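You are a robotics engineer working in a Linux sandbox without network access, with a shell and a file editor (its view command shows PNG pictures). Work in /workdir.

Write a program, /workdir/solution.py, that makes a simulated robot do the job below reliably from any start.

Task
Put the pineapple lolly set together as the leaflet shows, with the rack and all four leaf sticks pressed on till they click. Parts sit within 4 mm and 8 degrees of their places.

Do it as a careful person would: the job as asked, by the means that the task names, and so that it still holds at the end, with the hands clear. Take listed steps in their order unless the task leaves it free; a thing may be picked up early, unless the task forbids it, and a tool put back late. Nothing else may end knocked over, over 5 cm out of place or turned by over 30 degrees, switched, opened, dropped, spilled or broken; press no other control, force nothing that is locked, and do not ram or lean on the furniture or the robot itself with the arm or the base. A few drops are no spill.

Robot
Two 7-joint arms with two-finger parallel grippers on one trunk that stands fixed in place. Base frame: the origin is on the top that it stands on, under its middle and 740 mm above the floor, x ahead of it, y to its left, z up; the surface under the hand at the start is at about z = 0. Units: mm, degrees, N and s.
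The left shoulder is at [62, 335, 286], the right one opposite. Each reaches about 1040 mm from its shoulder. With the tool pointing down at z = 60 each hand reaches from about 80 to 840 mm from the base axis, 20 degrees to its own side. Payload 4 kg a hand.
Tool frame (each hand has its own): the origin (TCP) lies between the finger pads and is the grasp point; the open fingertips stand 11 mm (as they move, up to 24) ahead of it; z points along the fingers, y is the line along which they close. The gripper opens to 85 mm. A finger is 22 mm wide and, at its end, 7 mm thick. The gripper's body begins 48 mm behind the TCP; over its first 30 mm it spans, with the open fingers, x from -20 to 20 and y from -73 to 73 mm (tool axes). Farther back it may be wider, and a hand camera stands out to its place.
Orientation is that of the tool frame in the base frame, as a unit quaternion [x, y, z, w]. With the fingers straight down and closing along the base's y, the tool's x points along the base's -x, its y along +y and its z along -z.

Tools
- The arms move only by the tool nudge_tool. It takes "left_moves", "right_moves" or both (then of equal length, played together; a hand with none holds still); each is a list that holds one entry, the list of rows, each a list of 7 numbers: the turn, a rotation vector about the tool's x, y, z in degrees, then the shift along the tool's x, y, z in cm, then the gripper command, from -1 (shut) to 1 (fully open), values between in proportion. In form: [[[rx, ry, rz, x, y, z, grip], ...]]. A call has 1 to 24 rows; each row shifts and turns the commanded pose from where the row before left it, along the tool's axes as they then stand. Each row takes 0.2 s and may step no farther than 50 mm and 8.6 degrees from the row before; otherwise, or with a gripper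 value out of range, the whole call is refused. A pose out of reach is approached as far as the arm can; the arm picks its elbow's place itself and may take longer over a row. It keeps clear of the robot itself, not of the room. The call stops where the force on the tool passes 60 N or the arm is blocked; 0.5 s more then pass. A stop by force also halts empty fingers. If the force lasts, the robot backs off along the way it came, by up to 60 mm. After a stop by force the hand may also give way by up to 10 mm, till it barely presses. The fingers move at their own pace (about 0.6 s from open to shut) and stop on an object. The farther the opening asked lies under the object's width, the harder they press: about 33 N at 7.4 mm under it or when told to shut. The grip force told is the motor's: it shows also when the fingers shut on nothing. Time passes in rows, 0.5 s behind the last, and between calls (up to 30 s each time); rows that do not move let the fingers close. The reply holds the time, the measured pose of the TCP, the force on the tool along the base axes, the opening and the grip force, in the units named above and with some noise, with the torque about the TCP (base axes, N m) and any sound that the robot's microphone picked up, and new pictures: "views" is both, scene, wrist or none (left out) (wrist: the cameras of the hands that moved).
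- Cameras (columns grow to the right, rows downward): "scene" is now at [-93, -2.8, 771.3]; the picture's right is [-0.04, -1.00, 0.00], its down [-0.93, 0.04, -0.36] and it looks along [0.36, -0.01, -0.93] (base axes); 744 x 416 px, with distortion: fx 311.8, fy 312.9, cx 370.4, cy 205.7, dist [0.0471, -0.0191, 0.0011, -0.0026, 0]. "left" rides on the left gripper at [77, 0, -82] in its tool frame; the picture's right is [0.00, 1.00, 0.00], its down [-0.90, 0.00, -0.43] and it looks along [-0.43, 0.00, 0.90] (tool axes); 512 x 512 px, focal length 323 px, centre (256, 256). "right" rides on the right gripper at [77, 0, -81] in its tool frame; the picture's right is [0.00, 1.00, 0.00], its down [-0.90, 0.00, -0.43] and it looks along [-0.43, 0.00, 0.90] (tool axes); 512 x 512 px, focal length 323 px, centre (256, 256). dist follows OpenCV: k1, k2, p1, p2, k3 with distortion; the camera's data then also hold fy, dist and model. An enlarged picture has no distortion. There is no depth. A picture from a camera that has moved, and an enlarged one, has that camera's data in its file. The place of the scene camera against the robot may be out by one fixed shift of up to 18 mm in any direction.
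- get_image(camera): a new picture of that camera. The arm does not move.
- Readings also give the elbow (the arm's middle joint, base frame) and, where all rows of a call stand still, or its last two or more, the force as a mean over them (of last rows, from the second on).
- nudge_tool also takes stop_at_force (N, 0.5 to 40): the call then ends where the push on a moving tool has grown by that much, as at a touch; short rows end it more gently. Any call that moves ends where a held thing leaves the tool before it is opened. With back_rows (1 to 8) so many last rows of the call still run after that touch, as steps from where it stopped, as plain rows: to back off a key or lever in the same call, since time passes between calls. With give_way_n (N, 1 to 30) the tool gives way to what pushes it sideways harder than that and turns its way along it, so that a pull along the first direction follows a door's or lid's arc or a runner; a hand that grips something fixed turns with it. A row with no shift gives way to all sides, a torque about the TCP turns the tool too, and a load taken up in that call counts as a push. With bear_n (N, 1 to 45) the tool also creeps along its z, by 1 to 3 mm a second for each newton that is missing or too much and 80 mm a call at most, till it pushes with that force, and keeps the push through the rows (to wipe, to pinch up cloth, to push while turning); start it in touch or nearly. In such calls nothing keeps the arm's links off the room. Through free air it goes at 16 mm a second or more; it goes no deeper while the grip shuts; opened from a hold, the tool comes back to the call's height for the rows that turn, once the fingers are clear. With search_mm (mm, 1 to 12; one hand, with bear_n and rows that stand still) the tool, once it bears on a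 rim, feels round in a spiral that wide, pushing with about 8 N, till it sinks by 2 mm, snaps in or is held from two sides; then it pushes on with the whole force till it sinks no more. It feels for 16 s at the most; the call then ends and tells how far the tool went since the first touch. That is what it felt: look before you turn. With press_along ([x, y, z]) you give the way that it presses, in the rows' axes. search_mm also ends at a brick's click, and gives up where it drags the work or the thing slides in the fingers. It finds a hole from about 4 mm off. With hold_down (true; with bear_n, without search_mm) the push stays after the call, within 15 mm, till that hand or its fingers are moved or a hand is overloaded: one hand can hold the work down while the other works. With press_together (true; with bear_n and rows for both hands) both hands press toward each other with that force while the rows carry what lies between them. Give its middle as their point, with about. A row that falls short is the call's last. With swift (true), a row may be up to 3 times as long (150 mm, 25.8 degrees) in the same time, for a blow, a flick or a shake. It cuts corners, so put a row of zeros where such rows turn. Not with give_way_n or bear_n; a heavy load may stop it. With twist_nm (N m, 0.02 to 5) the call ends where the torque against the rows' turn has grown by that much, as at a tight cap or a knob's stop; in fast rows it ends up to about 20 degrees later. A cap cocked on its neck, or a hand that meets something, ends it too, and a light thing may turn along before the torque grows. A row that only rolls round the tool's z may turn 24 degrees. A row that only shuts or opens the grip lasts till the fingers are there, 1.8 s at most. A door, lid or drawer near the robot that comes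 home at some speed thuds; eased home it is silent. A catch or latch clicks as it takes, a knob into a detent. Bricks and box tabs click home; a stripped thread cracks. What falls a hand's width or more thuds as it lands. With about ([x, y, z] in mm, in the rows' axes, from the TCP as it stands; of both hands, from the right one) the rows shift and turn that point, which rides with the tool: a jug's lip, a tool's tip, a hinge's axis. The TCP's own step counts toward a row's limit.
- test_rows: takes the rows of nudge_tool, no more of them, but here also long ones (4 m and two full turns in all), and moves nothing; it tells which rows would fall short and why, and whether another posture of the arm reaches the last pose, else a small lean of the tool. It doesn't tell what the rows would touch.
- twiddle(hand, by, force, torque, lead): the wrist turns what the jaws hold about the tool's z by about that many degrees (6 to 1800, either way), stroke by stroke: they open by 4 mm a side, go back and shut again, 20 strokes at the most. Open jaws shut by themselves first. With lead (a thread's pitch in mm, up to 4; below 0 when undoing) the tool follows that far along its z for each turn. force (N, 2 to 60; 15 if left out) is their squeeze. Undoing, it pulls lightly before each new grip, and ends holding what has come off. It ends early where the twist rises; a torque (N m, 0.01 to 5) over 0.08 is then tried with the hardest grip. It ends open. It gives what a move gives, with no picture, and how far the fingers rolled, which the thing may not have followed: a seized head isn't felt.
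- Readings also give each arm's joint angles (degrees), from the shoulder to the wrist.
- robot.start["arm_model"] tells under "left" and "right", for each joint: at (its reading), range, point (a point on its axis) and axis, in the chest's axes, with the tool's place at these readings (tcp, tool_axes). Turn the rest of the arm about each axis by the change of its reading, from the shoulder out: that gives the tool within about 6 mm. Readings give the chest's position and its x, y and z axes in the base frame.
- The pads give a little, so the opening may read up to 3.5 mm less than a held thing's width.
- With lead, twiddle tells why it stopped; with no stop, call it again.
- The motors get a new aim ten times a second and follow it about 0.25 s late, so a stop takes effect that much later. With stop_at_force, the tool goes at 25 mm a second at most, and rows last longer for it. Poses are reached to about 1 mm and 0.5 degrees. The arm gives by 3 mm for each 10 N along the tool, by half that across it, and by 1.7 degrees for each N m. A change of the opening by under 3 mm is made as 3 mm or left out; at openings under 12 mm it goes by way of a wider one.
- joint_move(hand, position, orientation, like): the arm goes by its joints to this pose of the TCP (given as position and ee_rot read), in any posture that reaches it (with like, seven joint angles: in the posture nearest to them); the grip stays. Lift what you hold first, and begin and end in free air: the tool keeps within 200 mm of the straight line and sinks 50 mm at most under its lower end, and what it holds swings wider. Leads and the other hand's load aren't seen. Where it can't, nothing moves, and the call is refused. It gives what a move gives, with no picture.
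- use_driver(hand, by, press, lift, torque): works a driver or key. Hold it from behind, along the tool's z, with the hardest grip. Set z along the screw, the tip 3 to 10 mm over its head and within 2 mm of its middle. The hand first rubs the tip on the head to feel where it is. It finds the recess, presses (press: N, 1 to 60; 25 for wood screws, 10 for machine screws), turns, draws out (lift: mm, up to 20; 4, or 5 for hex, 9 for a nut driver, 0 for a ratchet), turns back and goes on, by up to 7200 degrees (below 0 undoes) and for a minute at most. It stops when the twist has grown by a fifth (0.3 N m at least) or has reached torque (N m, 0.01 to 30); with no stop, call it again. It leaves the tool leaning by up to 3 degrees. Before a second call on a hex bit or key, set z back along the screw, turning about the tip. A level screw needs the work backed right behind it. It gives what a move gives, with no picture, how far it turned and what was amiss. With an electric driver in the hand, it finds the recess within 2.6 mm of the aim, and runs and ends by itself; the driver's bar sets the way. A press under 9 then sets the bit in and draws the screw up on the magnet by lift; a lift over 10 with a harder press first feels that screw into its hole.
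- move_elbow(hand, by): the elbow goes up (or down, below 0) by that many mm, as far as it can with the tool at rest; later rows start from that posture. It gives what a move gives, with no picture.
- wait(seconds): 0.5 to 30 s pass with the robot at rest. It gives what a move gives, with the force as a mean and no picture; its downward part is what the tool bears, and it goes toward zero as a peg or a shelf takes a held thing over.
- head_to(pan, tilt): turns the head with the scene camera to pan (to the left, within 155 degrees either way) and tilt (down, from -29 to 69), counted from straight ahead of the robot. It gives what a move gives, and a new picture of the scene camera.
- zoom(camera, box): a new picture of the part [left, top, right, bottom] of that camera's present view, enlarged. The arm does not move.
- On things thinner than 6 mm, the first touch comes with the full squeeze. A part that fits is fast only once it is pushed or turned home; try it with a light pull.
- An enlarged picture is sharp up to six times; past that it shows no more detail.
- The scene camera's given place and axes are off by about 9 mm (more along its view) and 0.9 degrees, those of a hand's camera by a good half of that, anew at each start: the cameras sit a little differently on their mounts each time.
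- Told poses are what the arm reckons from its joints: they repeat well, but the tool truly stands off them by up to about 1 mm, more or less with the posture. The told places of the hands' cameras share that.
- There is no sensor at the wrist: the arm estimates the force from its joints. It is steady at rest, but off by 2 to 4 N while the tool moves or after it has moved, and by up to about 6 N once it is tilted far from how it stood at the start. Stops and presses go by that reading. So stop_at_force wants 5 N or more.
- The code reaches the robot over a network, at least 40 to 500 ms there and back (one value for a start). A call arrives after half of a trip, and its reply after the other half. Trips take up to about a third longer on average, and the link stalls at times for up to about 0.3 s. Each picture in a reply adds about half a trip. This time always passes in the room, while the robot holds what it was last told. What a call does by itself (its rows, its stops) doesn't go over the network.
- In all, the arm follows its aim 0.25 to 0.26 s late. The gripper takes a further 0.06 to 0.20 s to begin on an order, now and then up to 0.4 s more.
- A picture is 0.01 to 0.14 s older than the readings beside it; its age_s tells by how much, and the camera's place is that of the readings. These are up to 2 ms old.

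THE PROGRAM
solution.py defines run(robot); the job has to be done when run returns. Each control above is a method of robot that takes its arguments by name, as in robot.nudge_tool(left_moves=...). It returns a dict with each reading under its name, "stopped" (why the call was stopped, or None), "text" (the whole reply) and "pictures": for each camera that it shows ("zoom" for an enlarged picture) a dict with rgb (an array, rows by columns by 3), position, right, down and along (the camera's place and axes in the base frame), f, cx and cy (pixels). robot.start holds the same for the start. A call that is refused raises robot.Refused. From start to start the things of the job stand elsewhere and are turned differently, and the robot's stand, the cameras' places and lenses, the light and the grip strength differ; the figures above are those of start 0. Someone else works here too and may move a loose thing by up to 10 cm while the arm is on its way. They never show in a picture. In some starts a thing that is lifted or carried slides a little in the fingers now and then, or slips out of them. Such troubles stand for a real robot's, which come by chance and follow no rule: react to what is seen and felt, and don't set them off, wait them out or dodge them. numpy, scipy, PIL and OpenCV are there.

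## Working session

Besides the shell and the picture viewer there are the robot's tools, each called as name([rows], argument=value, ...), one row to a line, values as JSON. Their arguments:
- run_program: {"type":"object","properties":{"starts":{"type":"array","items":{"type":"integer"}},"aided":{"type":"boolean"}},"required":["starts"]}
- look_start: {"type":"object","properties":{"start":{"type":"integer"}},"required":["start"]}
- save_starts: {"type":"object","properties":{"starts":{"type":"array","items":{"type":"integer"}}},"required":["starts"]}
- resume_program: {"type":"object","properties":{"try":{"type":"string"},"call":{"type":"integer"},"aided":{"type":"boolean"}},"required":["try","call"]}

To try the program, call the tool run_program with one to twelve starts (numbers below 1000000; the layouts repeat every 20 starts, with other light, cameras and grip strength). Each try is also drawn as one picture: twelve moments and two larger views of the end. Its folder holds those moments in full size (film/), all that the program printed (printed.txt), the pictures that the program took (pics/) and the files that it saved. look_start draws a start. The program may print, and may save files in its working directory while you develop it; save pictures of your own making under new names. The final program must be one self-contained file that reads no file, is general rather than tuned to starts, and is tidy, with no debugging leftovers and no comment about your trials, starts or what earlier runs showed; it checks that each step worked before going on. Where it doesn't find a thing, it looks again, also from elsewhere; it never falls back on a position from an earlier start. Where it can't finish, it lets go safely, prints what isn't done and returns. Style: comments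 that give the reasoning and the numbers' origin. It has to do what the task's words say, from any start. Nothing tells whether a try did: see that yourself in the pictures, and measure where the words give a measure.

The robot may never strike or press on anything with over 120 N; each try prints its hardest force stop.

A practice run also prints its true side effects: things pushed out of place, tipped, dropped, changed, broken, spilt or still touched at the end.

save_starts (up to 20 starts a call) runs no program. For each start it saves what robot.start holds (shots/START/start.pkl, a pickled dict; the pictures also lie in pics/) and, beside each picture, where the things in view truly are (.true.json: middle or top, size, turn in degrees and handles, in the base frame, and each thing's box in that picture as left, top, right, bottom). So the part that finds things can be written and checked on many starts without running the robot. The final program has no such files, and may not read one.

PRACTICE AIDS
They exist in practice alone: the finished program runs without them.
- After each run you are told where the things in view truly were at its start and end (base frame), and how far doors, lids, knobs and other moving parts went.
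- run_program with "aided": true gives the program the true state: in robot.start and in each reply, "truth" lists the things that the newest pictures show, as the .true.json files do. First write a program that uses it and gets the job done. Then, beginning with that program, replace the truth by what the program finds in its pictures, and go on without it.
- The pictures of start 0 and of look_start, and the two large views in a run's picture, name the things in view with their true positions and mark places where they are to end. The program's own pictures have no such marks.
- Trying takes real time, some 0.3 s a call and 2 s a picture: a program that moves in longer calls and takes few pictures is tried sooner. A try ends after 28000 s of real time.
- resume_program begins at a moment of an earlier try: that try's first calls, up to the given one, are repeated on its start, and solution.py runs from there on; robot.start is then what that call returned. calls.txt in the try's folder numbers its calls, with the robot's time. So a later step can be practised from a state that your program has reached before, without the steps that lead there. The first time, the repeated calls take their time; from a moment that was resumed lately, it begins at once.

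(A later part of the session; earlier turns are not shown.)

```bash
cd /workdir && cat src/c_arm.py
```

```text
# ---------------------------------------------------------------- the arms

def fingertip(opening):
    """How far the tips stand ahead of the TCP: 11 when open and 24 when shut, on an arc."""
    return 24 - 13 * (opening / 85) ** 2.4


def hand_pieces(opening):
    """Points throughout each of the fingers, their links, the gripper, the wrist and the camera (tool frame)."""
    half, pieces = opening / 2, []
    for box in [(-11, 11, half, half + 8, -20, fingertip(opening)), (-11, 11, half + 5, half + 14, -20, 0),
                (-18, 18, half + 3, half + 30, -48, -22), (-20, 20, 0, max(half + 31, 63), -78, -48),
                (-42, 42, 0, 42, -330, -80), (50, 95, 0, 47, -110, -72)]:
        axes = [np.linspace(low, high, int(np.ceil((high - low) / 14)) + 1) for low, high in np.reshape(box, (3, 2))]
        points = np.stack(np.meshgrid(*axes), -1).reshape(-1, 3)
        pieces += [points, points * [1, -1, 1]]
    return pieces


def hand_shape(opening):
    return np.vstack(hand_pieces(opening))


class Chain:
    """One arm's kinematics. The two arms mirror each other, and read alike in mirrored postures."""

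    def __init__(self, start, side):
        model, chest = start['arm_model'][side], frame(start['chest position'], np.array(start['chest axes']).T)
        self.sign = 1 if side == 'left' else -1
        self.at, self.limits = np.array(model['at']), np.array(model['range'])
        self.points, self.axes = carry(chest, model['point']), unit(np.array(model['axis']) @ chest[:3, :3].T)
        self.tool = chest @ frame(model['tcp'], Rotation.from_matrix(np.array(model['tool_axes']).T).as_matrix())
        self.shoulder = self.points[1]

    def forward(self, joints):
        """The tool's pose, and how it changes with each joint (turns weighed as over a lever of 200 mm)."""
        turns = Rotation.from_rotvec(self.axes * (joints - self.at)[:, None], degrees=True).as_matrix()
        moved, points, axes = np.eye(4), [], []
        for matrix, point, axis in zip(turns, self.points, self.axes):
            points.append(carry(moved, point))
            axes.append(moved[:3, :3] @ axis)
            moved = moved @ frame(point - matrix @ point, matrix)
        pose, axes = moved @ self.tool, np.array(axes)
        return pose, np.radians(np.vstack([np.cross(axes, pose[:3, 3] - points).T, 200 * axes.T]))

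    def heading(self, point):
        return bearing(np.asarray(point[:2]) - self.shoulder[:2])

    def solve(self, pose, swivel):
        """The joints for a pose with the elbow up and the third joint at `swivel` (below 0: elbow outward)."""
        heading = self.heading(pose[:3, 3] - WRIST_TO_TCP * pose[:3, 2])
        roll = 180 - self.sign * (yaw_of(pose) - heading) % 360
        joints = np.array([-self.sign * heading, 25, swivel, 110, 0, 50, roll])
        free = [0, 1, 3, 4, 5, 6]
        for _ in range(25):
            reached, slopes = self.forward(joints)
            error = np.append(pose[:3, 3] - reached[:3, 3], 200 * np.radians(turn_of(pose[:3, :3] @ reached[:3, :3].T)))
            if np.linalg.norm(error) < 0.5:
                return wrapped(joints)
            slopes = slopes[:, free]
            change = np.linalg.solve(slopes.T @ slopes + 0.01 * np.eye(6), slopes.T @ error)
            joints[free] += change * min(1, 20 / abs(change).max())
        return None

    def posture(self, pose):
        """Joints for the pose with room to spare, the elbow as upright as may be (a wall is near); or None.

        The last joint ends just where the camera faces the shoulder, and swinging the elbow out eases it.
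        """
        # With the elbow at its ends the wrist is 243 and 735 from the shoulder.
        if not 252 < np.linalg.norm(pose[:3, 3] - WRIST_TO_TCP * pose[:3, 2] - self.shoulder) < 700:
            return None
        spare = np.array([10, 10, 10, 2.5, 15, 8, 14])
        for swivel in (-5, -15, -25, -35):
            joints = self.solve(pose, swivel)
            if (joints is not None and joints[5] > 8
                    and (abs(joints - self.limits.mean(1)) < np.ptp(self.limits, axis=1) / 2 - spare).all()):
                return joints
        return None

    def route(self, start, goal, depth=2):
        """Postures to pass through, so that the tool keeps near its straight line while the joints run evenly."""
        middle = (start + goal) / 2
        wanted = (self.forward(start)[0][:3, 3] + self.forward(goal)[0][:3, 3]) / 2
        off = wanted - self.forward(middle)[0][:3, 3]
        if depth == 0 or (abs(off[2]) < 22 and np.linalg.norm(off) < 60):
            return [goal]
        for _ in range(4):
            reached, slopes = self.forward(middle)
            middle = middle + np.linalg.pinv(slopes[:5]) @ np.append(wanted - reached[:3, 3], [0, 0])
            middle = middle.clip(self.limits[:, 0] + 3, self.limits[:, 1] - 3)
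        return self.route(start, middle, depth - 1) + self.route(middle, goal, depth - 1)


class Hand:
    """One arm with its gripper and camera."""

    def __init__(self, robot, side):
        self.robot, self.side = robot, side
        self.chain = Chain(robot.start, side)
        self.reply = robot.start
        self.aim = self.pose  # rows count from the commanded pose, which the measured one misses by half a millimetre
        self.opening = self.width
        self.mount = None
        self.parked = False
        # What it holds, that part's pose in the tool frame, the reading of the jaws on it, and where it came from.
        self.kind = self.held = self.held_width = self.source = None

    @property
    def pose(self):
        axes = Rotation.from_quat(self.reply[self.side + '_ee_rot']).as_matrix()
        return frame(self.reply[self.side + '_position'], axes)

    @property
    def width(self):
        return self.reply[self.side + '_width']

    @property
    def joints(self):
        return np.array(self.reply[self.side + '_joint angles'])

    def look(self, at=None, span=None):
        """A picture; enlarged to `span` mm around the point `at` if that is given."""
        mount = np.zeros(6) if self.mount is None else self.mount
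        fingers = [carry(self.pose, piece) for piece in hand_pieces(self.width)[:6]]
        picture = Picture(self.robot.get_image(camera=self.side)['pictures'][self.side], mount, fingers)
        return picture if at is None else self.closer(picture, at, span)

    def closer(self, picture, at, span):
        half = int(np.clip(span / 2 / picture.pixel_size(at), 43, 250))  # 43: six times, past which nothing is gained
        left, top = (int(value) for value in np.clip(picture.project(at) - half, 0, picture.size - 2 * half))
        reply = self.robot.zoom(camera=self.side, box=[left, top, left + 2 * half, top + 2 * half])
        return Picture(reply['pictures']['zoom'], self.mount)

    def play(self, rows, **options):
        grip = float(np.clip(self.opening / 42.5 - 1, -1, 1))
        moves = {self.side + '_moves': [[[*map(float, row), grip] for row in rows]]}
        self.parked = False
        try:
            self.reply = self.robot.nudge_tool(**moves, **options)
        except self.robot.Refused as refusal:
            raise Trouble(f'the {self.side} arm refused a move: {refusal}') from None
        note_reply(self)

    def heard_click(self):
        sounds = [line for line in self.reply['text'].splitlines() if line.startswith('heard')]
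        return any('snap' in line or 'click' in line for line in sounds)

    def feel(self):
        """Bear down and feel round for the way in. Returns whether it clicked."""
        self.play([np.zeros(6)] * 2, bear_n=10, search_mm=4, press_along=(-Z @ self.pose[:3, :3]).tolist())
        self.aim = self.pose
        return self.heard_click()

    def advance(self, goal, step=30.0, force=None):
        """Go straight toward a pose, by `step` mm a row. Returns why it stopped short (or None) and if it clicked."""
        clicked = False
        while True:
            start = self.aim
            way, spin = goal[:3, 3] - start[:3, 3], turn_of(start[:3, :3].T @ goal[:3, :3])
            count = max(1, int(np.ceil(max(np.linalg.norm(way) / step, np.linalg.norm(spin) / 8))))
            now = min(count, 24)
            rows = [[*spin / count, *(start[:3, :3] @ turn(spin, i / count)).T @ way / count / 10] for i in range(now)]
            self.play(rows, **({'stop_at_force': force} if force else {}))
            clicked |= self.heard_click()
            self.aim = frame(start[:3, 3] + way * now / count, start[:3, :3] @ turn(spin, now / count))
            if self.reply['stopped']:
                self.aim = self.pose
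            if self.reply['stopped'] or now == count:
                return self.reply['stopped'], clicked

    def move(self, goal, step=30.0, within=3.0, force=None):
        """Go to a pose through free air, and make sure of being there."""
        for _ in range(3):
            stopped, _ = self.advance(goal, step, force)
            if stopped:
                raise Trouble(f'the {self.side} arm was {stopped}')
            distance, angle = apart(self.pose, goal)
            if distance < within and angle < 2:
                return
            self.play([np.zeros(6)])  # the arm may still have been on its way
            self.aim = self.pose
        raise Trouble(f'the {self.side} arm fell short by {distance:.0f} mm')

    def rise(self, height=TRAVEL_HEIGHT, step=30.0):
        if self.pose[2, 3] < height - 3:
            self.move(shifted(self.aim, (height - self.aim[2, 3]) * Z), step, within=6)

    def swing(self, goal):
        """Go by the joints to a pose high above the table, which also puts the elbow where it was planned."""
        joints = self.chain.posture(goal)
        if joints is None:
            raise Trouble(f'the {self.side} arm has no posture for {goal[:3, 3].round()}')
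        for like in self.chain.route(self.joints, joints):
            pose = goal if like is joints else self.chain.forward(like)[0]
            self.parked = False
            try:
                self.reply = self.robot.joint_move(hand=self.side, position=pose[:3, 3].tolist(), like=like.tolist(),
                                                   orientation=Rotation.from_matrix(pose[:3, :3]).as_quat().tolist())
            except self.robot.Refused as refusal:
                raise Trouble(f'the {self.side} arm refused a move: {refusal}') from None
            note_reply(self)
            self.aim = self.pose if self.reply['stopped'] else pose
            if self.reply['stopped']:
                raise Trouble(f'the {self.side} arm was {self.reply["stopped"]}')

    def travel(self, goal):
        """Go straight to a pose above the table; or by the joints and a little higher, where one has far to turn."""
        joints = self.chain.posture(goal)
        if joints is not None and abs(joints - self.joints).max() > 120:
            self.rise(goal[2, 3] + 25)
            self.swing(shifted(goal, 25 * Z))
        self.move(goal)

    def grip(self, opening):
        self.opening = opening
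        self.play([np.zeros(6)])

    def holds(self):
        return self.kind is not None and abs(self.width - self.held_width) < 5

    def holds_from_side(self):
        return abs(self.held[2, 2]) < 0.6  # more than 53 degrees between the tool's axis and the part's

    def check_hold(self):
        if not self.holds():
            raise Trouble(f'the {self.kind} has left the fingers')

    def close_on(self, kind, part, pose, width):
        """Go gently to the pose and shut the jaws on a part that is `width` wide there."""
        stopped, _ = self.advance(pose, 5, force=7)
        if stopped and apart(self.pose, pose)[0] > 3.5:
            raise Trouble(f'the fingers met something on their way to the {kind}')
        self.grip(0)
        if abs(self.width - width) > 4.5:
            raise Trouble(f'the {kind} is not in the fingers (they read {self.width:.0f} mm)')
        self.kind, self.held, self.held_width, self.source = kind, inverse(self.pose) @ part, self.width, part[:2, 3]

    def let_go(self):
        self.kind = None
        self.grip(min(max(self.width, 20) + 13, 85))
```

```bash
cd /workdir && cat src/d_job.py
```

```text
# ---------------------------------------------------------------- the job

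OPEN = {'rack': 50.0, 'mould': 60.0, 'stick': 48.0}  # the jaws as they come down round a part
# Leans of the tool against a part's axis, the best first. Near the shoulders only a leaning tool reaches; a stick is
# taken with the camera leant out, so that it sees the stem past the cap.
LEANS = {'rack': (0, 10, 20, 28), 'mould': (0, 15, 25, 33, 40, -15, -25), 'stick': (-20, -28, -12, 0, 10, 20, 28)}
# How high over its seat a part is lined up, with its lower end still clear.
HOVER = {'rack': PEG_TOP - SHOULDER_TOP + 9, 'mould': MOULD_LENGTH + 9, 'stick': STEM_LENGTH + 7}
# A part that lies is taken from the side, well below its rim or cap, which stays free for the other hand:
# heights along its axis, and its width there.
SIDE_GRASP = {'mould': ((-42, -50), 42.0), 'stick': ((-28, -36), 7.4)}
COMES_AFTER = {'mould': None, 'stick': 'mould'}  # what a hole has before it gets that part
# The room round the hand, as wished for in turn. Its shape is drawn some 3 too large, so the last still fits.
ROOMS = (10, 3, -2)
GUARD = 10  # a stop by force for moves close to things, well over the 4 N that the force reading wanders by


def grasp(kind, part, lean):
    """The tool's pose that takes a part from its top: jaws along the part's y axis, leaning about it."""
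    tip = fingertip(GRIP_WIDTH[kind]) * np.cos(np.radians(lean)) + 11 * abs(np.sin(np.radians(lean)))
    # The tips stop 2 short of the rack's disc, and 20 below a mould's rim, which is 11 over the rack. Shutting tips
    # could catch on a cap's dome, so they keep 3 over it: a millimetre each for camera and arm, and one to spare.
    height = tip + {'rack': 2.0, 'mould': -20.0, 'stick': CAP_DOME + 3.0}[kind]
    return part @ frame(height * Z, pointing_down(0, lean))


def before_grasp(kind, part, lean, gap=12.0):
    """The grasp drawn back along the part's axis, until the fingertips are about `gap` short of its top."""
    pose = grasp(kind, part, lean)
    return shifted(pose, (ABOVE[kind] + 20 + gap - (inverse(part) @ pose)[2, 3]) * part[:3, 2])


def above(pose):
    return shifted(pose, max(80, TALLEST + 40 - pose[2, 3]) * Z)


def side_grasp(kind, part, height, lean, roll, flip):
    """The tool's pose that takes a lying part from above, leant along it and rolled round it.

    The tips go 7 past its axis; less under a roll, which brings one of them nearer to the table.
    """
    axis = part[:3, 2]
    across = turn(axis, roll) @ unit(np.cross(Z, axis))
    along = turn(across, lean) @ np.cross(across, axis)
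    past = 7 - abs(roll) / 8
    return framed(carry(part, height * Z) + (past - fingertip(SIDE_GRASP[kind][1])) * along, along, flip * across)


def view_pose(point, axes, distance, row=0.0):
    """The tool's pose with these axes that has `point` that far from the camera, `row` degrees above its axis."""
    pitch = np.radians(CAMERA_PITCH - row)
    return frame(point - axes @ (CAMERA + distance * np.array([-np.sin(pitch), 0, np.cos(pitch)])), axes)


class Job:
    def __init__(self, robot):
        self.robot = robot
        self.hands = [Hand(robot, 'left'), Hand(robot, 'right')]
        self.stand = self.leaflet = None
        self.peg_seen = False
        self.head_shift = np.zeros(3)  # what the head camera's places need to agree with the wrist camera's
        self.loose = {'rack': [], 'mould': [], 'stick': []}
        self.holders = []
        self.rack_on = False
        self.slots = [None] * 4  # what each hole has got last: None, 'mould' or 'stick'
        self.order = range(4)  # in which the holes are filled
        self.troubles = 0  # since a part last went into its place

    # ---- room to move

    def slot_place(self, slot):
        return carry(self.stand, HOLES[slot])[:2]

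    def from_stand(self, place):
        return np.linalg.norm(place[:2] - self.stand[:2, 3])

    def obstacles(self, but=None):
        """Everything on the table as upright cylinders (x, y, radius, top), except the parts at `but`."""
        things = [(*self.stand[:2, 3], STAND_RADIUS, SEATED['rack'] if self.rack_on else FOOT_TOP)]
        things += [(*place, HOLDER_RADIUS, HOLDER_TOP) for place in self.holders]
        parts = [(kind, place, WAITING[kind]) for kind, places in self.loose.items() for place in places]
        parts += [(kind, self.slot_place(slot), SEATED[kind]) for slot, kind in enumerate(self.slots) if kind]
        parts.append(('hub', self.stand[:2, 3], PEG_TOP))
        for kind, place, height in parts:
            if but is None or np.linalg.norm(place - but[:2]) > 15:
                shapes = {'rack': [(RACK_RADIUS, 0), (HUB_RADIUS, HUB_HEIGHT)], 'mould': [(RIM_RADIUS, 0)],
                          'stick': [(CAP_RADIUS, CAP_DOME), (CROWN_RADIUS, CROWN_HEIGHT)],
                          'hub': [(HUB_RADIUS, 0)]}[kind]
                things += [(*place, radius, height + top) for radius, top in shapes]
        # The robot's own mast and the columns that carry its shoulders.
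        things += [(0, 0, 60, 900)] + [(*hand.chain.points[0, :2], 50, 330) for hand in self.hands]
        return np.array(things)

    def clearance(self, points, but=None):
        """The least distance of these points from the things, the leaflet, and the walls behind and on the right."""
        things = self.obstacles(but)
        beside = np.linalg.norm(points[:, None, :2] - things[:, :2], axis=2) - things[:, 2]
        gap = np.maximum(beside, points[:, 2:] - things[:, 3]).min()
        local = carry(inverse(self.leaflet), points)
        sheet = np.maximum(local @ unit(np.array([-LEAFLET_TOP, 0, LEAFLET_DEPTH])) - 10,
                           abs(local[:, 1]) - LEAFLET_HALF - 15)
        return min(gap, sheet.min(), LEAFLET_DEPTH - 15 - local[:, 0].max(), points[:, 1].min() - RIGHT_WALL)

    def yaws(self, hand, place, offsets=(45, 60, 30, 75, 90, 18, *range(105, 345, 15), 5)):
        """Tool yaws at a place, as offsets from the arm's heading; unless given, the easiest for the wrist first."""
        return [hand.chain.heading(place) + hand.chain.sign * offset for offset in offsets]

    def hands_for(self, place):
        """The empty hands that may work at a place, the one on that side first.

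        Within 220 of a shoulder there is no room for the other arm. Once a camera is calibrated, a hand without that
        is left out.
        """
        ready = [hand for hand in self.hands if hand.mount is not None] or self.hands
        free = [hand for hand in ready
                if not hand.kind and np.linalg.norm(place[:2] - self.other(hand).chain.shoulder[:2]) > 220]
        return sorted(free, key=lambda hand: -hand.chain.sign * (place[1] - self.stand[1, 3]))

    def other(self, hand):
        return self.hands[1 - self.hands.index(hand)]

    def park(self, hand):
        """Out of the other hand's way and the head's view. A wall keeps the right hand near its shoulder's line."""
        if hand.parked:
            return
        middle = 0.0 if self.stand is None else self.stand[1, 3]
        side = max(middle + 390, 400) if hand.side == 'left' else np.clip(middle - 380, -400, -325)
        hand.rise()
        hand.swing(frame([360, side, PARK_HEIGHT], pointing_down(self.yaws(hand, [360, side])[0])))
        hand.parked = True

    def park_both(self):
        for hand in sorted(self.hands, key=lambda hand: hand.pose[2, 3]):
            self.park(hand)

    # ---- finding things

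    def known_shapes(self, kind, margin):
        """What has a part's colour without being a loose part: the leaflet's drawings, and parts seated or held."""
        sheet = [[share * LEAFLET_DEPTH, side * (LEAFLET_HALF + 15), share * LEAFLET_TOP]
                 for share in np.linspace(0.01, 1, 12) for side in np.linspace(-1, 1, 13)]
        poses = [hand.pose @ hand.held for hand in self.hands if hand.kind == kind]
        if kind == 'rack':
            poses += [upright(self.stand[:2, 3], SEATED[kind])] * self.rack_on
        else:
            poses += [upright(self.slot_place(slot), SEATED[kind])
                      for slot, last in enumerate(self.slots) if last in (kind, 'stick')]
        return [carry(self.leaflet, sheet)] + [shape for pose in poses for shape in part_shapes(kind, pose, margin)]

    def places_in(self, picture, kind, height, margin):
        patches = colour_patches(picture, kind, self.known_shapes(kind, margin))
        return [picture.at_height(patch.mean(0), height)[:2] for patch in patches]

    def survey(self):
        """With the arms aside, find the stand, the leaflet and the loose parts with the head camera."""
        self.park_both()
        pan, tilt = ((8, 63), (8, 63), (-6, 58), (22, 58))[self.troubles % 4]
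        wide = Picture(self.robot.head_to(pan=pan, tilt=tilt)['pictures']['scene'])
        middle = wide.project(TABLE_MIDDLE)
        half = wide.size * 0.29  # some 1200 by 650 of the table, which is nearly all of it
        box = [int(value) for value in (*(middle - half).clip(0), *np.minimum(middle + half, wide.size))]
        picture = Picture(self.robot.zoom(camera='scene', box=box)['pictures']['zoom'])
        picture.pose = shifted(picture.pose, self.head_shift)
        self.leaflet = find_leaflet(picture)
        kind = 'rack' if self.rack_on else 'stand'
        near, reach = (self.stand[:2, 3], 130) if self.peg_seen else (TABLE_MIDDLE, 330)
        places = round_places(picture, kind, near, reach, SEATED.get(kind, FOOT_TOP), step=2.5)
        if places and (self.stand is None or self.from_stand(places[0]) > 20):
            self.stand = upright(places[0], FOOT_TOP, 0 if self.stand is None else yaw_of(self.stand))
        if self.stand is None or self.leaflet is None:
            raise Trouble('the stand and the leaflet are not both in sight')
        for kind, rise in (('rack', 0), ('mould', -30), ('stick', 8)):  # from its origin to the middle of what shows
            # The head camera is too far off to tell parts on the set from those seated in it.
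            self.loose[kind] = [place for place in self.places_in(picture, kind, WAITING[kind] + rise, 18)
                                if not self.rack_on or self.from_stand(place) > STAND_RADIUS + 5]
        self.holders = self.holders or list(self.loose['stick'])
        note('survey', self.stand, self.leaflet, self.loose)

    def go_to_see(self, hand, point, distance, row=12.0, lean=0.0, offset=45.0):
        """Bring the camera over a point, with the hand above everything on the table. Returns whether it could."""
        for extra in (0, 40, 80):
            for yaw in self.yaws(hand, point, offset + np.array([0, 20, -20, 40])):
                pose = view_pose(point, pointing_down(yaw, lean), distance + extra, row)
                pose[2, 3] = max(pose[2, 3], TALLEST + 40)
                if self.clearance(carry(pose, hand_shape(85))) > 15 and hand.chain.posture(pose) is not None:
                    self.park(self.other(hand))
                    hand.rise(min(pose[2, 3], TRAVEL_HEIGHT))
                    hand.swing(pose)
                    return True
        return False

    def viewer(self, point, *view, **options):
        """The first hand that gets its camera over a point, or None."""
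        return next((hand for hand in self.hands_for(point) if self.go_to_see(hand, point, *view, **options)), None)

    def look_round(self, point):
        """Wrist pictures of a point from two or three sides."""
        for hand in self.hands_for(point):
            hand.grip(85)
            pictures = [hand.look() for offset in (25, 90, 155) if self.go_to_see(hand, point, 225, 3, offset=offset)]
            if len(pictures) > 1:
                return pictures
        raise Trouble(f'no hand can look round {point[:2].round()}')

    def search(self, kind):
        """Go over the table with the wrist cameras for a part that is hidden from the head."""
        middle = self.stand[1, 3]
        for x, y in ((400, 0), (150, 0), (400, -220), (170, -220), (300, -430), (400, 220), (170, 220), (300, 430)):
            hand = self.viewer(np.array([x, max(middle + y, RIGHT_WALL + 110), 25.0]), 290, 8)
            if hand and (places := self.places_in(hand.look(), kind, 25.0, 8)):
                self.loose[kind] = places
                return
        raise Trouble(f'no loose {kind} is to be found')

    def calibrate(self, hand, place, height):
        """Find how the wrist camera sits on its mount, from views of the rack: turned, raised and leant."""
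        views, rack = [], None
        for offset, distance, row, lean in ((35, 240, 8, 0), (35, 310, 8, 0), (100, 250, 12, 0), (165, 260, 8, 0),
                                            (45, 250, 12, 22)):
            if not self.go_to_see(hand, np.append(place, height), distance, row, lean, offset):
                continue
            picture = hand.look()
            places = round_places(picture, 'rack', place, 50 if views else 130, height)
            if not places:
                raise Trouble('the rack is not where it was seen')
            yaw = rack_yaw(picture, upright(places[0], height))
            if views:
                yaw = yaw_of(rack) + wrapped(yaw - yaw_of(rack), 90)
            pose, support = fit([picture], 'rack', upright(places[0], height, yaw), (10, 10, 15, 2, 2, 10),
                                reaches=(8, 6, 4, 2, 1))
            note('calibrate', pose, support)
            if support > 0.4:
                views.append((picture, find_edges(picture, 'rack', pose, 1.0, False)))
                rack = upright(pose[:2, 3], height, yaw_of(pose))
                place = rack[:2, 3]
        if len(views) < 4:
            raise Trouble('too few clear views of the rack')
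        mount, rack, left_over = fit_mount(views, rack)
        note('mount', hand.side, mount, rack, left_over)
        if left_over > 1.2:  # pixels
            raise Trouble('the rack did not keep still between the views')
        hand.mount = mount
        return rack

    def see_stand(self, hand, picture, reach):
        """Bring the bare stand's pose up to date: the foot tells where it is, and the peg how it is turned."""
        for place in [self.stand[:2, 3], *round_places(picture, 'stand', self.stand[:2, 3], reach, FOOT_TOP)]:
            foot, support = fit([picture], 'stand', upright(place, FOOT_TOP), STANDING)
            if support < 0.3:
                continue
            pose, support = find_peg(hand.closer(picture, np.append(foot[:2, 3], 57), 50), foot[:2, 3])
            note('peg', pose, support)
            if support > 0.55:
                self.stand, self.peg_seen = pose, True
                return
        raise Trouble('the stand and its peg are not to be made out')

    def see_set(self, pictures):
        """Bring the stand's pose up to date from the rack on it. Returns the rack as it was measured."""
        pose, support = fit(pictures, 'rack', shifted(self.stand, (SEATED['rack'] - FOOT_TOP) * Z), RACK_FLAT)
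        note('set', pose, support)
< truncated lines 264-446 >
...wing(given)
        part = stepped(given @ giver.held, [0, 0, 0, 0, 0, spin])
        taker.swing(before_grasp(kind, part, lean, gap=70))
        taker.move(before_grasp(kind, part, lean), step=5, force=GUARD)
        giver.grip(0)
        giver.check_hold()
        seen, support = fit([taker.look()], kind, part, (3, 3, 2, 2, 2, 0.01), whole=True)
        note('held', kind, inverse(part) @ seen, seen, support)
        part = seen if support > 0.3 else part
        taker.close_on(kind, part, grasp(kind, part, lean), GRIP_WIDTH[kind])
        taker.source = giver.source
        giver.let_go()
        giver.move(stepped(giver.aim, [0, 0, -70, 0, 0, 0]), step=15)
        self.park(giver)
        taker.swing(shifted(self.look_pose(kind, taker.held, self.place_for(taker, slot)), 20 * Z))
        return taker

    def locate(self, kind, near):
        """The pose of a loose part that is not simply standing where it was seen."""
        point = np.append(near, 40)
        for _ in range(3):
            pictures = self.look_round(point)
            others = [pose for pose in find_standing(pictures[0], kind, point, 150, WAITING[kind])
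                      if np.linalg.norm(pose[:2, 3] - point[:2]) > 45]
            known = self.known_shapes(kind, 4) + [shape for pose in others for shape in part_shapes(kind, pose, 4)]
            part, cover = find_fallen(pictures, kind, point, known)
            if part is None:
                break
            earlier, point = point, carry(part, HALF_WAY[kind] * Z)
            if np.linalg.norm(point - earlier) < 60:  # else it was near the pictures' edges, and may have been cut off
                if cover > 0.5:
                    return part
                break
        raise Trouble(f'the {kind} is not where it was seen')

    def fetch(self, kind, slot):
        """Pick up a loose part. Returns the hand that has it."""
        places = self.loose[kind]
        # Whatever lies on the set goes first; else they are taken from left to right, like the holes. One that keeps
        # giving trouble waits until its neighbours have made room.
        order = sorted(range(len(places)),
                       key=lambda i: (self.from_stand(places[i]) > STAND_RADIUS + 20, -places[i][1]))
        index = order[self.troubles // 4 % len(order)]

        def standing(picture, part, reach=25):
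            return next(iter(find_standing(picture, kind, part[:2, 3], reach, WAITING[kind])), None)

        def leaning(picture, part):
            slack = (3, 3, 1, 1, 1, 3 if kind == 'rack' else 0.01)
            pose, support = fit([picture], kind, part, slack, reaches=(4, 2.5, 1.5, 1), whole=tilt_of(part) > 30)
            note('standing', kind, pose, support)
            return pose if support > 0.25 else None

        part, see = upright(places[index], WAITING[kind]), standing
        way = self.from_stand(places[index]) > STAND_RADIUS + 20 and self.choose(self.top_grasps(kind, part, slot))
        if way:  # a first look from high up, as the head's places are out by up to 30
            self.come_over(way[0], grasp(kind, spun(part, way[1]), way[2]))
            part = standing(way[0].look(), part, reach=45)
        if not way or part is None:
            part, see = self.locate(kind, places[index]), leaning
        places[index] = part[:2, 3]
        if kind == 'stick' and see is standing and self.holders:
            self.holders[np.argmin([np.linalg.norm(place - part[:2, 3]) for place in self.holders])] = part[:2, 3]
        by_top = self.top_grasps(kind, part, slot) if tilt_of(part) < 80 else ()
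        by_side = self.side_grasps(kind, part) if kind != 'rack' and tilt_of(part) > 40 else ()
        take = self.choose(itertools.chain((partial(self.take_by_top, kind, part, see, *way) for way in by_top),
                                           (partial(self.take_by_side, kind, part, *way) for way in by_side)))
        if take is None:
            raise Trouble(f'no hand can take the {kind} at {part[:2, 3].round()}')
        hand = take()
        del places[index]
        return hand

    def put_back(self, hand):
        """Lower the held part to where it came from until it rests on something, and let go."""
        self.park(self.other(hand))
        part = hand.pose @ hand.held
        over = upright(hand.source, self.carry_height(hand.kind), yaw_of(part)) @ inverse(hand.held)
        if hand.holds_from_side():
            over = frame([*hand.source, TRAVEL_HEIGHT], pointing_down(self.yaws(hand, hand.source)[0]))
        hand.rise()
        hand.move(over, within=15)
        hand.advance(shifted(over, (15 - over[2, 3]) * Z), 4, force=6)
        hand.let_go()
        hand.rise()

    # ---- putting it in

    def place_for(self, hand, slot):
        target = self.plan_place(hand, hand.kind, hand.held, slot)
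        if target is None:
            raise Trouble(f'the {hand.side} hand does not reach the seat of the {hand.kind}')
        return target

    def see_held(self, hand, picture):
        """Bring the part's pose in the fingers up to date."""
        hand.check_hold()
        pose, support = fit_held(picture, hand.kind, hand.pose @ hand.held, hand.pose)
        note('held', hand.kind, inverse(hand.pose @ hand.held) @ pose, pose, support)
        if support < 0.25:
            raise Trouble(f'the {hand.kind} is not to be made out in the fingers')
        hand.held = inverse(hand.pose) @ pose

    def see_seat(self, hand, slot, picture, target, close):
        """The part's pose in its seat, brought up to date from this picture."""
        if hand.kind == 'rack' and close:  # the peg is hidden, but the foot shows through the holes
            foot, support = fit([picture], 'stand', self.stand, STANDING, reaches=(3, 1.5, 1))
            note('seat', foot, support)
            if support < 0.12:
                raise Trouble('the stand is not where it was')
            return upright(foot[:2, 3], SEATED['rack'], yaw_of(target))
        if hand.kind == 'rack':
            self.see_stand(hand, picture, 110)
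            yaw = yaw_of(target) + wrapped(yaw_of(self.stand) - yaw_of(target), 90)
            return upright(self.stand[:2, 3], SEATED['rack'], yaw)
        self.see_set([picture])
        place = self.slot_place(slot)
        if hand.kind == 'stick':  # the mould has a millimetre of play in its hole
            mould, support = fit([picture], 'mould', upright(place, SEATED['mould']), STANDING, reaches=(3, 1.5, 1))
            note('standing', 'mould', mould, support)
            if support < 0.25:
                raise Trouble('the mould for the stick is not open to view')
            place = mould[:2, 3]
        return upright(place, SEATED[hand.kind], yaw_of(target))

    def line_up(self, hand, slot):
        """Bring the held part just over its seat. Returns the part's pose once it is home."""
        kind = hand.kind
        hand.move(shifted(hand.aim, max(self.carry_height(kind) - (hand.pose @ hand.held)[2, 3], 0) * Z), step=20)
        hand.check_hold()
        target = self.place_for(hand, slot)
        self.park(self.other(hand))
        hand.travel(self.look_pose(kind, hand.held, target))
        picture = hand.look()
        self.see_held(hand, picture)
        target = self.see_seat(hand, slot, picture, target, close=False)
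        hand.move(shifted(target, (self.carry_height(kind) - target[2, 3]) * Z) @ inverse(hand.held))
        for _ in range(4):
            hand.move(shifted(target, HOVER[kind] * Z) @ inverse(hand.held), step=5, force=GUARD)
            picture = hand.look()
            self.see_held(hand, picture)
            target = self.see_seat(hand, slot, picture, target, close=True)
            distance, angle = apart(hand.pose @ hand.held, shifted(target, HOVER[kind] * Z))
            note('hover', distance, angle)
            if distance < 3 and angle < 3:  # the arm does no better than a millimetre, and the chamfers take the rest
                return target
            if np.linalg.norm((hand.pose @ hand.held - target)[:2, 3]) > 12:  # too far to go at this height
                break
        raise Trouble(f'the {kind} does not stay in line with its seat')

    def press(self, hand, home, stopped):
        """Press a rack or a stick down, harder each time, until it clicks. Returns whether it did."""
        short = lambda: hand.pose[2, 3] - home[2, 3]
        clicked = not stopped and hand.advance(shifted(home, -12 * Z), 1, force=10)[1]
        if not clicked and short() > 3:
            hand.check_hold()
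            clicked = hand.feel()
        for force in (16, 24, 34):  # push fits take 30 N at the most
            if clicked or short() > 12:
                break
            hand.check_hold()
            clicked = hand.advance(shifted(hand.aim, -20 * Z), 1, force=force)[1]
        return clicked

    def put(self, hand, slot):
        """Put the held part into its seat. One that was taken from a seat only needs setting straight and pressing."""
        kind, part = hand.kind, hand.pose @ hand.held
        resting = [each for each in self.free_slots(kind) if np.linalg.norm(part[:3, 3] - self.seat(kind, each)) < 9]
        if resting:
            slot, target = resting[0], frame(self.seat(kind, resting[0]), turn(Z, yaw_of(part)))
        else:
            target = self.line_up(hand, slot)
        home = target @ inverse(hand.held)
        stopped, clicked = hand.advance(shifted(home, 6 * Z), 4, force=6)
        hand.check_hold()
        if kind != 'mould':
            clicked = clicked or self.press(hand, home, stopped)
        elif not stopped:
            hand.advance(shifted(home, -10 * Z), 1.5, force=5)
        hand.check_hold()
        short = hand.pose[2, 3] - home[2, 3]  # this reads within 2.5 mm for parts that are home
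        note('left', short, clicked)
        if not clicked and short > (3 if resting else 8):
            raise Trouble(f'the {kind} did not go down into its seat')
        hand.let_go()
        # A part that stays flush and silent under the hardest press, from a second grasp too, had clicked already.
        if not (clicked or resting or kind == 'mould'):
            raise Trouble(f'the {kind} did not click')
        if kind == 'rack':
            # The leaflet fills two neighbouring holes and then the other two, alike with moulds and with sticks.
            self.rack_on, self.order = True, sorted(range(4), key=lambda each: -self.slot_place(each)[1])
        else:
            self.slots[slot] = kind
        self.troubles = 0
        hand.rise()

    # ---- the whole

    def free_slots(self, kind):
        """The seats that wait for this kind of part."""
        if kind == 'rack':
            return [] if self.rack_on else [None]
        return [slot for slot in self.order if self.slots[slot] == COMES_AFTER[kind]]

    def next_kind(self):
        return next((kind for kind in ('rack', 'mould', 'stick') if self.free_slots(kind)), None)

    def prepare(self):
        """Calibrate the wrist cameras on the rack, one while it waits and one once it is on; and see the peg's turn."""
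        if all(hand.mount is None for hand in self.hands):
            rough = self.loose['rack'][0]
            shift = self.calibrate(self.hands_for(rough)[0], rough, WAITING['rack'])[:2, 3] - rough
            if np.linalg.norm(shift) > 45:  # more than the head camera is out by
                raise Trouble('the rack has been moved')
            self.head_shift[:2] = shift
            self.leaflet, self.stand = shifted(self.leaflet, self.head_shift), shifted(self.stand, self.head_shift)
            self.holders = [place + shift for place in self.holders]
            self.loose = {each: [place + shift for place in places] for each, places in self.loose.items()}
        if not self.peg_seen:
            hand = self.viewer(np.append(self.stand[:2, 3], 50), 215, 6, offset=45 + 30 * (self.troubles % 3))
            if hand is None:
                raise Trouble('the stand is out of reach')
            self.see_stand(hand, hand.look(), 120)
        for hand in self.hands:
            if self.rack_on and hand.mount is None:
                self.calibrate(hand, self.stand[:2, 3], SEATED['rack'])

    def step(self, kind):
        slot = self.free_slots(kind)[0]
        hand = next((hand for hand in self.hands if hand.kind), None)
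        if hand is None:
            if not self.loose[kind]:
                self.search(kind)
            self.prepare()
            hand = self.fetch(kind, slot)
        if hand.holds_from_side():
            hand = self.hand_over(hand, slot)
        self.put(hand, slot)

    def take_stock(self):
        """Get the hands clear, and see afresh how things stand."""
        for hand in self.hands:
            hand.play([np.zeros(6)])
            hand.aim = hand.pose
        for hand in sorted(self.hands, key=lambda hand: hand.holds()):
            if not hand.holds() and hand.opening < 30:
                hand.let_go()
            hand.rise()
        self.survey()
        if self.rack_on and all(hand.mount is not None for hand in self.hands):
            self.inspect()
        for hand in self.hands:
            # A hold that has failed three times is given up for a fresh one.
            if hand.kind and (self.troubles % 3 == 0 or hand.kind != self.next_kind()):
                self.put_back(hand)
                self.survey()

    def work(self):
        """Put parts in until a look at the set finds nothing amiss or trouble persists. Returns the last trouble."""
        last, in_hand, checks = None, False, 0
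        for _ in range(40):  # nine parts, and ample room for mishaps
            try:
                if not in_hand:
                    self.take_stock()
                    in_hand = True
                if self.next_kind():
                    self.step(self.next_kind())
                    continue
                self.inspect()
                checks += 1
                if not self.next_kind() or checks == 4:
                    break
            except (Trouble, ValueError) as trouble:  # the latter from a fit that finds no sense in its picture
                note('trouble', trouble)
                last, in_hand, self.troubles = trouble, False, self.troubles + 1
                if self.troubles > 8:
                    break
        return last

    def run(self):
        last = self.work()
        for hand in self.hands:
            try:
                if hand.holds():
                    self.put_back(hand)
                self.park(hand)
            except Trouble as trouble:
                print(f'The {hand.side} hand did not get clear: {trouble}.')
        note('done', self.rack_on, self.slots)
        if self.next_kind():
            racks, moulds, sticks = int(not self.rack_on), self.slots.count(None), 4 - self.slots.count('stick')
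            print(f'Not done: {racks} rack, {moulds} moulds and {sticks} sticks are not in place ({last}).')


def run(robot):
    Job(robot).run()
```

```bash
cd /workdir && sed -n 255,450p src/d_job.py
```

```text
            if support > 0.55:
                self.stand, self.peg_seen = pose, True
                return
        raise Trouble('the stand and its peg are not to be made out')

    def see_set(self, pictures):
        """Bring the stand's pose up to date from the rack on it. Returns the rack as it was measured."""
        pose, support = fit(pictures, 'rack', shifted(self.stand, (SEATED['rack'] - FOOT_TOP) * Z), RACK_FLAT)
        note('set', pose, support)
        if support < 0.5 or self.from_stand(pose[:2, 3]) > 4:
            found = find_standing(pictures[0], 'rack', self.stand[:2, 3], 110, SEATED['rack'])
            if not found and support < 0.2:
                raise Trouble('the set is not where it was')
            pose = found[0] if found else pose
        self.stand = upright(pose[:2, 3], FOOT_TOP, yaw_of(self.stand) + wrapped(yaw_of(pose) - yaw_of(self.stand), 90))
        return pose

    def inspect(self):
        """Look the set over from several sides. What is on it without sitting right counts as loose from then on."""
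        pictures = self.look_round(np.append(self.stand[:2, 3], SEATED['mould']))
        rack = self.see_set(pictures)
        for slot, kind in enumerate(self.slots):
            if kind is None:
                continue
            seat = upright(self.slot_place(slot), SEATED[kind] + rack[2, 3] - SEATED['rack'])
            top = carry(seat, 19.5 * spokes(40))  # on the rim or the cap; a stick that lies there may hide a rim
            filled = np.nanmean([sample(np.maximum(picture.mask[kind], picture.mask['stick']),
                                        picture.project(top)[None]) for picture in pictures])
            pose, support = fit(pictures, kind, seat, (6, 6, 5, 0.01, 0.01, 0.01), reaches=(7, 5, 3, 1.5, 1))
            off = pose[:3, 3] - seat[:3, 3]
            note('inspect', kind, off, filled, support)
            # The play in a hole is under 2 mm and the task allows 4.
            if filled < 0.4 or kind == 'stick' and (support < 0.25 or np.linalg.norm(off[:2]) > 3.2 or off[2] > 3.2):
                self.slots[slot] = COMES_AFTER[kind]
        for kind in ('mould', 'stick'):
            strays = [place for picture in pictures for place in self.places_in(picture, kind, 65.0, 6)]
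            for place in strays:  # seen from two sides at least, and new
                if (self.from_stand(place) < STAND_RADIUS + 45
                        and sum(np.linalg.norm(place - each) < 45 for each in strays) > 1
                        and all(np.linalg.norm(place - each) > 45 for each in self.loose[kind])):
                    self.loose[kind].append(place)
        note('inspected', self.slots, self.loose)

    # ---- taking a part

    def seat(self, kind, slot):
        return np.append(self.stand[:2, 3] if kind == 'rack' else self.slot_place(slot), SEATED[kind])

    def carry_height(self, kind):
        """The height of a part's origin that takes its lower end over what stands on the table."""
        return BELOW[kind] + (TALLEST if 'stick' in self.slots else WAITING['stick'] + CROWN_HEIGHT) + 15

    def look_pose(self, kind, held, target):
        """Where the hand waits with its part above the other things, and its camera sees the seat past that part."""
        pose = shifted(target @ inverse(held), (self.carry_height(kind) - target[2, 3]) * Z)
        # The held part fills the picture from its lower end down; what is to be seen lies some degrees above that.
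        point, radius, beyond = {'rack': (np.append(self.stand[:2, 3], PEG_TOP), RACK_RADIUS, 6),
                                 'mould': (np.append(self.stand[:2, 3], SEATED['rack']), MOULD_BODY[-1, 1], 13),
                                 'stick': (target[:3, 3], 0, 9)}[kind]
        end = carry(held, -BELOW[kind] * Z) + radius * X - CAMERA
        row = min(CAMERA_PITCH + np.degrees(np.arctan2(end[0], end[2])) + beyond, 31)
        near, far = (view_pose(point, pose[:3, :3], distance, row)[:3, 3] for distance in (0, 1))
        return frame(near + (far - near) * (pose[2, 3] - near[2]) / (far - near)[2], pose[:3, :3])

    def plan_place(self, hand, kind, held, slot):
        """The part's pose in its seat, turned so that the arm reaches it and the fingers find room; or None."""
        seat, shape = self.seat(kind, slot), hand_shape(GRIP_WIDTH[kind] + 12)
        lower_end = (RACK_RADIUS if kind == 'rack' else CAP_RADIUS) * spokes(12) - BELOW[kind] * Z
        yaws = [yaw - yaw_of(inverse(held)) for yaw in self.yaws(hand, seat)]
        if kind == 'rack':
            yaws = [yaw + wrapped(yaw_of(self.stand) - yaw, 90) for yaw in yaws]
        for room in (5, 1):
            for yaw in yaws:
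                target = frame(seat, turn(Z, yaw))
                poses = [target @ inverse(held), self.look_pose(kind, held, target)]
                load = carry(poses[1] @ held, lower_end)
                if (self.clearance(carry(poses[0], shape), but=seat) > room
                        and self.clearance(np.vstack([carry(poses[1], shape), load])) > room
                        and all(hand.chain.posture(pose) is not None for pose in poses)):
                    return target
        return None

    def top_grasps(self, kind, part, slot):
        """Hand, yaw and lean of the ways to take a part by its top that also reach its seat, the roomiest first."""
        shape, place = hand_shape(OPEN[kind]), part[:2, 3]
        ways = itertools.product(ROOMS, self.hands_for(place), LEANS[kind])
        # A camera that is leant out sees a mould's rim edge-on and measures it less well, so that comes last.
        for room, hand, lean in sorted(ways, key=lambda way: kind == 'mould' and way[2] < 0):
            for yaw in self.yaws(hand, place):
                turned = spun(part, yaw)
                pose, before = grasp(kind, turned, lean), before_grasp(kind, turned, lean, gap=55)
                points = np.vstack([carry(pose, shape), carry(before, shape)])
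                if (points[:, 2].min() > TRAY_FLOOR + 1 and self.clearance(points, but=place) > room
                        and all(hand.chain.posture(each) is not None for each in (pose, before, above(pose)))):
                    held = inverse(pose) @ (part if kind == 'rack' else turned)
                    if self.plan_place(hand, kind, held, slot) is not None:
                        yield hand, yaw, lean
                        break
                    if kind != 'rack':  # a round part goes in at any yaw, so another one will do no better
                        break

    def side_grasps(self, kind, part):
        """Hand and tool pose of the ways to take a lying mould or stick from the side, the roomiest first."""
        heights, width = SIDE_GRASP[kind]
        shape, place = hand_shape(width + 16), part[:2, 3]
        floor = min(points[:, 2].min() for points in part_shapes(kind, part))
        for room, roll, hand in itertools.product(ROOMS, (0, 18, -18, 32, -32), self.hands_for(place)):
            for lean, height, flip in itertools.product((0, -15, 15, -30, -42), heights, (1, -1)):
                pose = side_grasp(kind, part, height, lean, roll, flip)
                points = carry(pose, shape)
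                if (points[:, 2].min() > floor + 1 and self.clearance(points, but=place) > room
                        and all(hand.chain.posture(each) is not None for each in (pose, above(pose)))):
                    yield hand, pose
                    break

    def choose(self, ways):
        """The best way, or None. One trouble may be chance; after more of them the later ways get their turn."""
        wanted = max(self.troubles - 1, 0)
        found = list(itertools.islice(ways, wanted + 1))
        return found[wanted % len(found)] if found else None

    def come_over(self, hand, pose):
        """Swing to high over a grasp."""
        goal = above(pose)
        if apart(hand.pose, goal)[0] > 40 or apart(hand.pose, goal)[1] > 30:
            self.park(self.other(hand))
            hand.rise(goal[2, 3])
            hand.swing(goal)

    def take_by_top(self, kind, part, see, hand, yaw, lean):
        """`see` finds the part again in a picture near its last pose: someone may have moved it in the meantime."""
        self.come_over(hand, grasp(kind, spun(part, yaw), lean))
        hand.opening = OPEN[kind]
        hand.move(before_grasp(kind, spun(part, yaw), lean, gap=55))
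        for _ in range(3):
            hand.move(before_grasp(kind, spun(part, yaw), lean), step=5, force=GUARD)
            earlier, part = part, see(hand.look(), part)
            if part is None:
                raise Trouble(f'the {kind} is no longer where it was seen')
            if apart(earlier, part)[0] < 3:
                break
        turned = spun(part, yaw)
        hand.close_on(kind, part if kind == 'rack' else turned, grasp(kind, turned, lean), GRIP_WIDTH[kind])
        return hand

    def take_by_side(self, kind, part, hand, pose):
        """Take a fallen mould or stick from the side, and lift it clear."""
        width = SIDE_GRASP[kind][1]
        self.come_over(hand, pose)
        hand.opening = width + 16
        hand.move(stepped(pose, [0, 0, -45, 0, 0, 0]), step=5, force=GUARD)
        hand.close_on(kind, part, pose, width)
        # The jaws have put the part's axis in their middle plane.
        hand.held = framed(hand.held[:3, 3] * [1, 0, 1], unit(hand.held[:3, 2] * [1, 0, 1]), Y)
        hand.rise(step=15)
        hand.check_hold()
        return hand

    def plan_hand_over(self, giver, slot):
        """Both tools lean outward, with the part between them and its top toward the taker.

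        Returns the giver's pose, and the spin of the part and the lean with which the other hand takes it.
        """
        kind, taker, shape = giver.kind, self.other(giver), hand_shape(OPEN[giver.kind])
        giving = carry(inverse(giver.held), hand_shape(giver.width + 13))  # in the part's frame
        for lean in LEANS[kind]:
            if self.plan_place(taker, kind, inverse(grasp(kind, np.eye(4), lean)), slot) is None:
                continue
            spins = [spin for spin in (90, -90, 60, -60, 120, -120, 30, -30, 150, -150, 0, 180)
                     if cKDTree(giving).query(carry(grasp(kind, upright((0, 0), 0, spin), lean), shape))[0].min() > 11]
            for x, outward, tilt in itertools.product((330, 270, 390), (90, 65, 115), (45, 30, 60)):
                across = np.cross(turn(Z, giver.chain.sign * outward) @ X, Z)
                place = [x, np.clip(self.stand[1, 3], -30, 100), 230.0]
                part = min((framed(place, turn(across, tilt) @ Z, flip * across) for flip in (1, -1)),
                           key=lambda pose: (pose @ inverse(giver.held))[2, 2])  # the giver comes from above
                given = part @ inverse(giver.held)
                if not spins or self.clearance(carry(part, giving)) < 15 or giver.chain.posture(given) is None:
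                    continue
                for spin in spins:
                    taken = stepped(part, [0, 0, 0, 0, 0, spin])
                    if all(taker.chain.posture(pose) is not None and self.clearance(carry(pose, shape)) > 15
                           for pose in (grasp(kind, taken, lean), before_grasp(kind, taken, lean, gap=70))):
                        return given, spin, lean
        raise Trouble(f'the hands find no way to pass the {kind}')

    def hand_over(self, giver, slot):
        """Pass a part that is held from the side to the other hand, which takes it from its top as usual."""
        kind, taker = giver.kind, self.other(giver)
        given, spin, lean = self.plan_hand_over(giver, slot)
        self.park(taker)
        taker.grip(OPEN[kind])
        giver.swing(given)
        part = stepped(given @ giver.held, [0, 0, 0, 0, 0, spin])
        taker.swing(before_grasp(kind, part, lean, gap=70))
        taker.move(before_grasp(kind, part, lean), step=5, force=GUARD)
        giver.grip(0)
```

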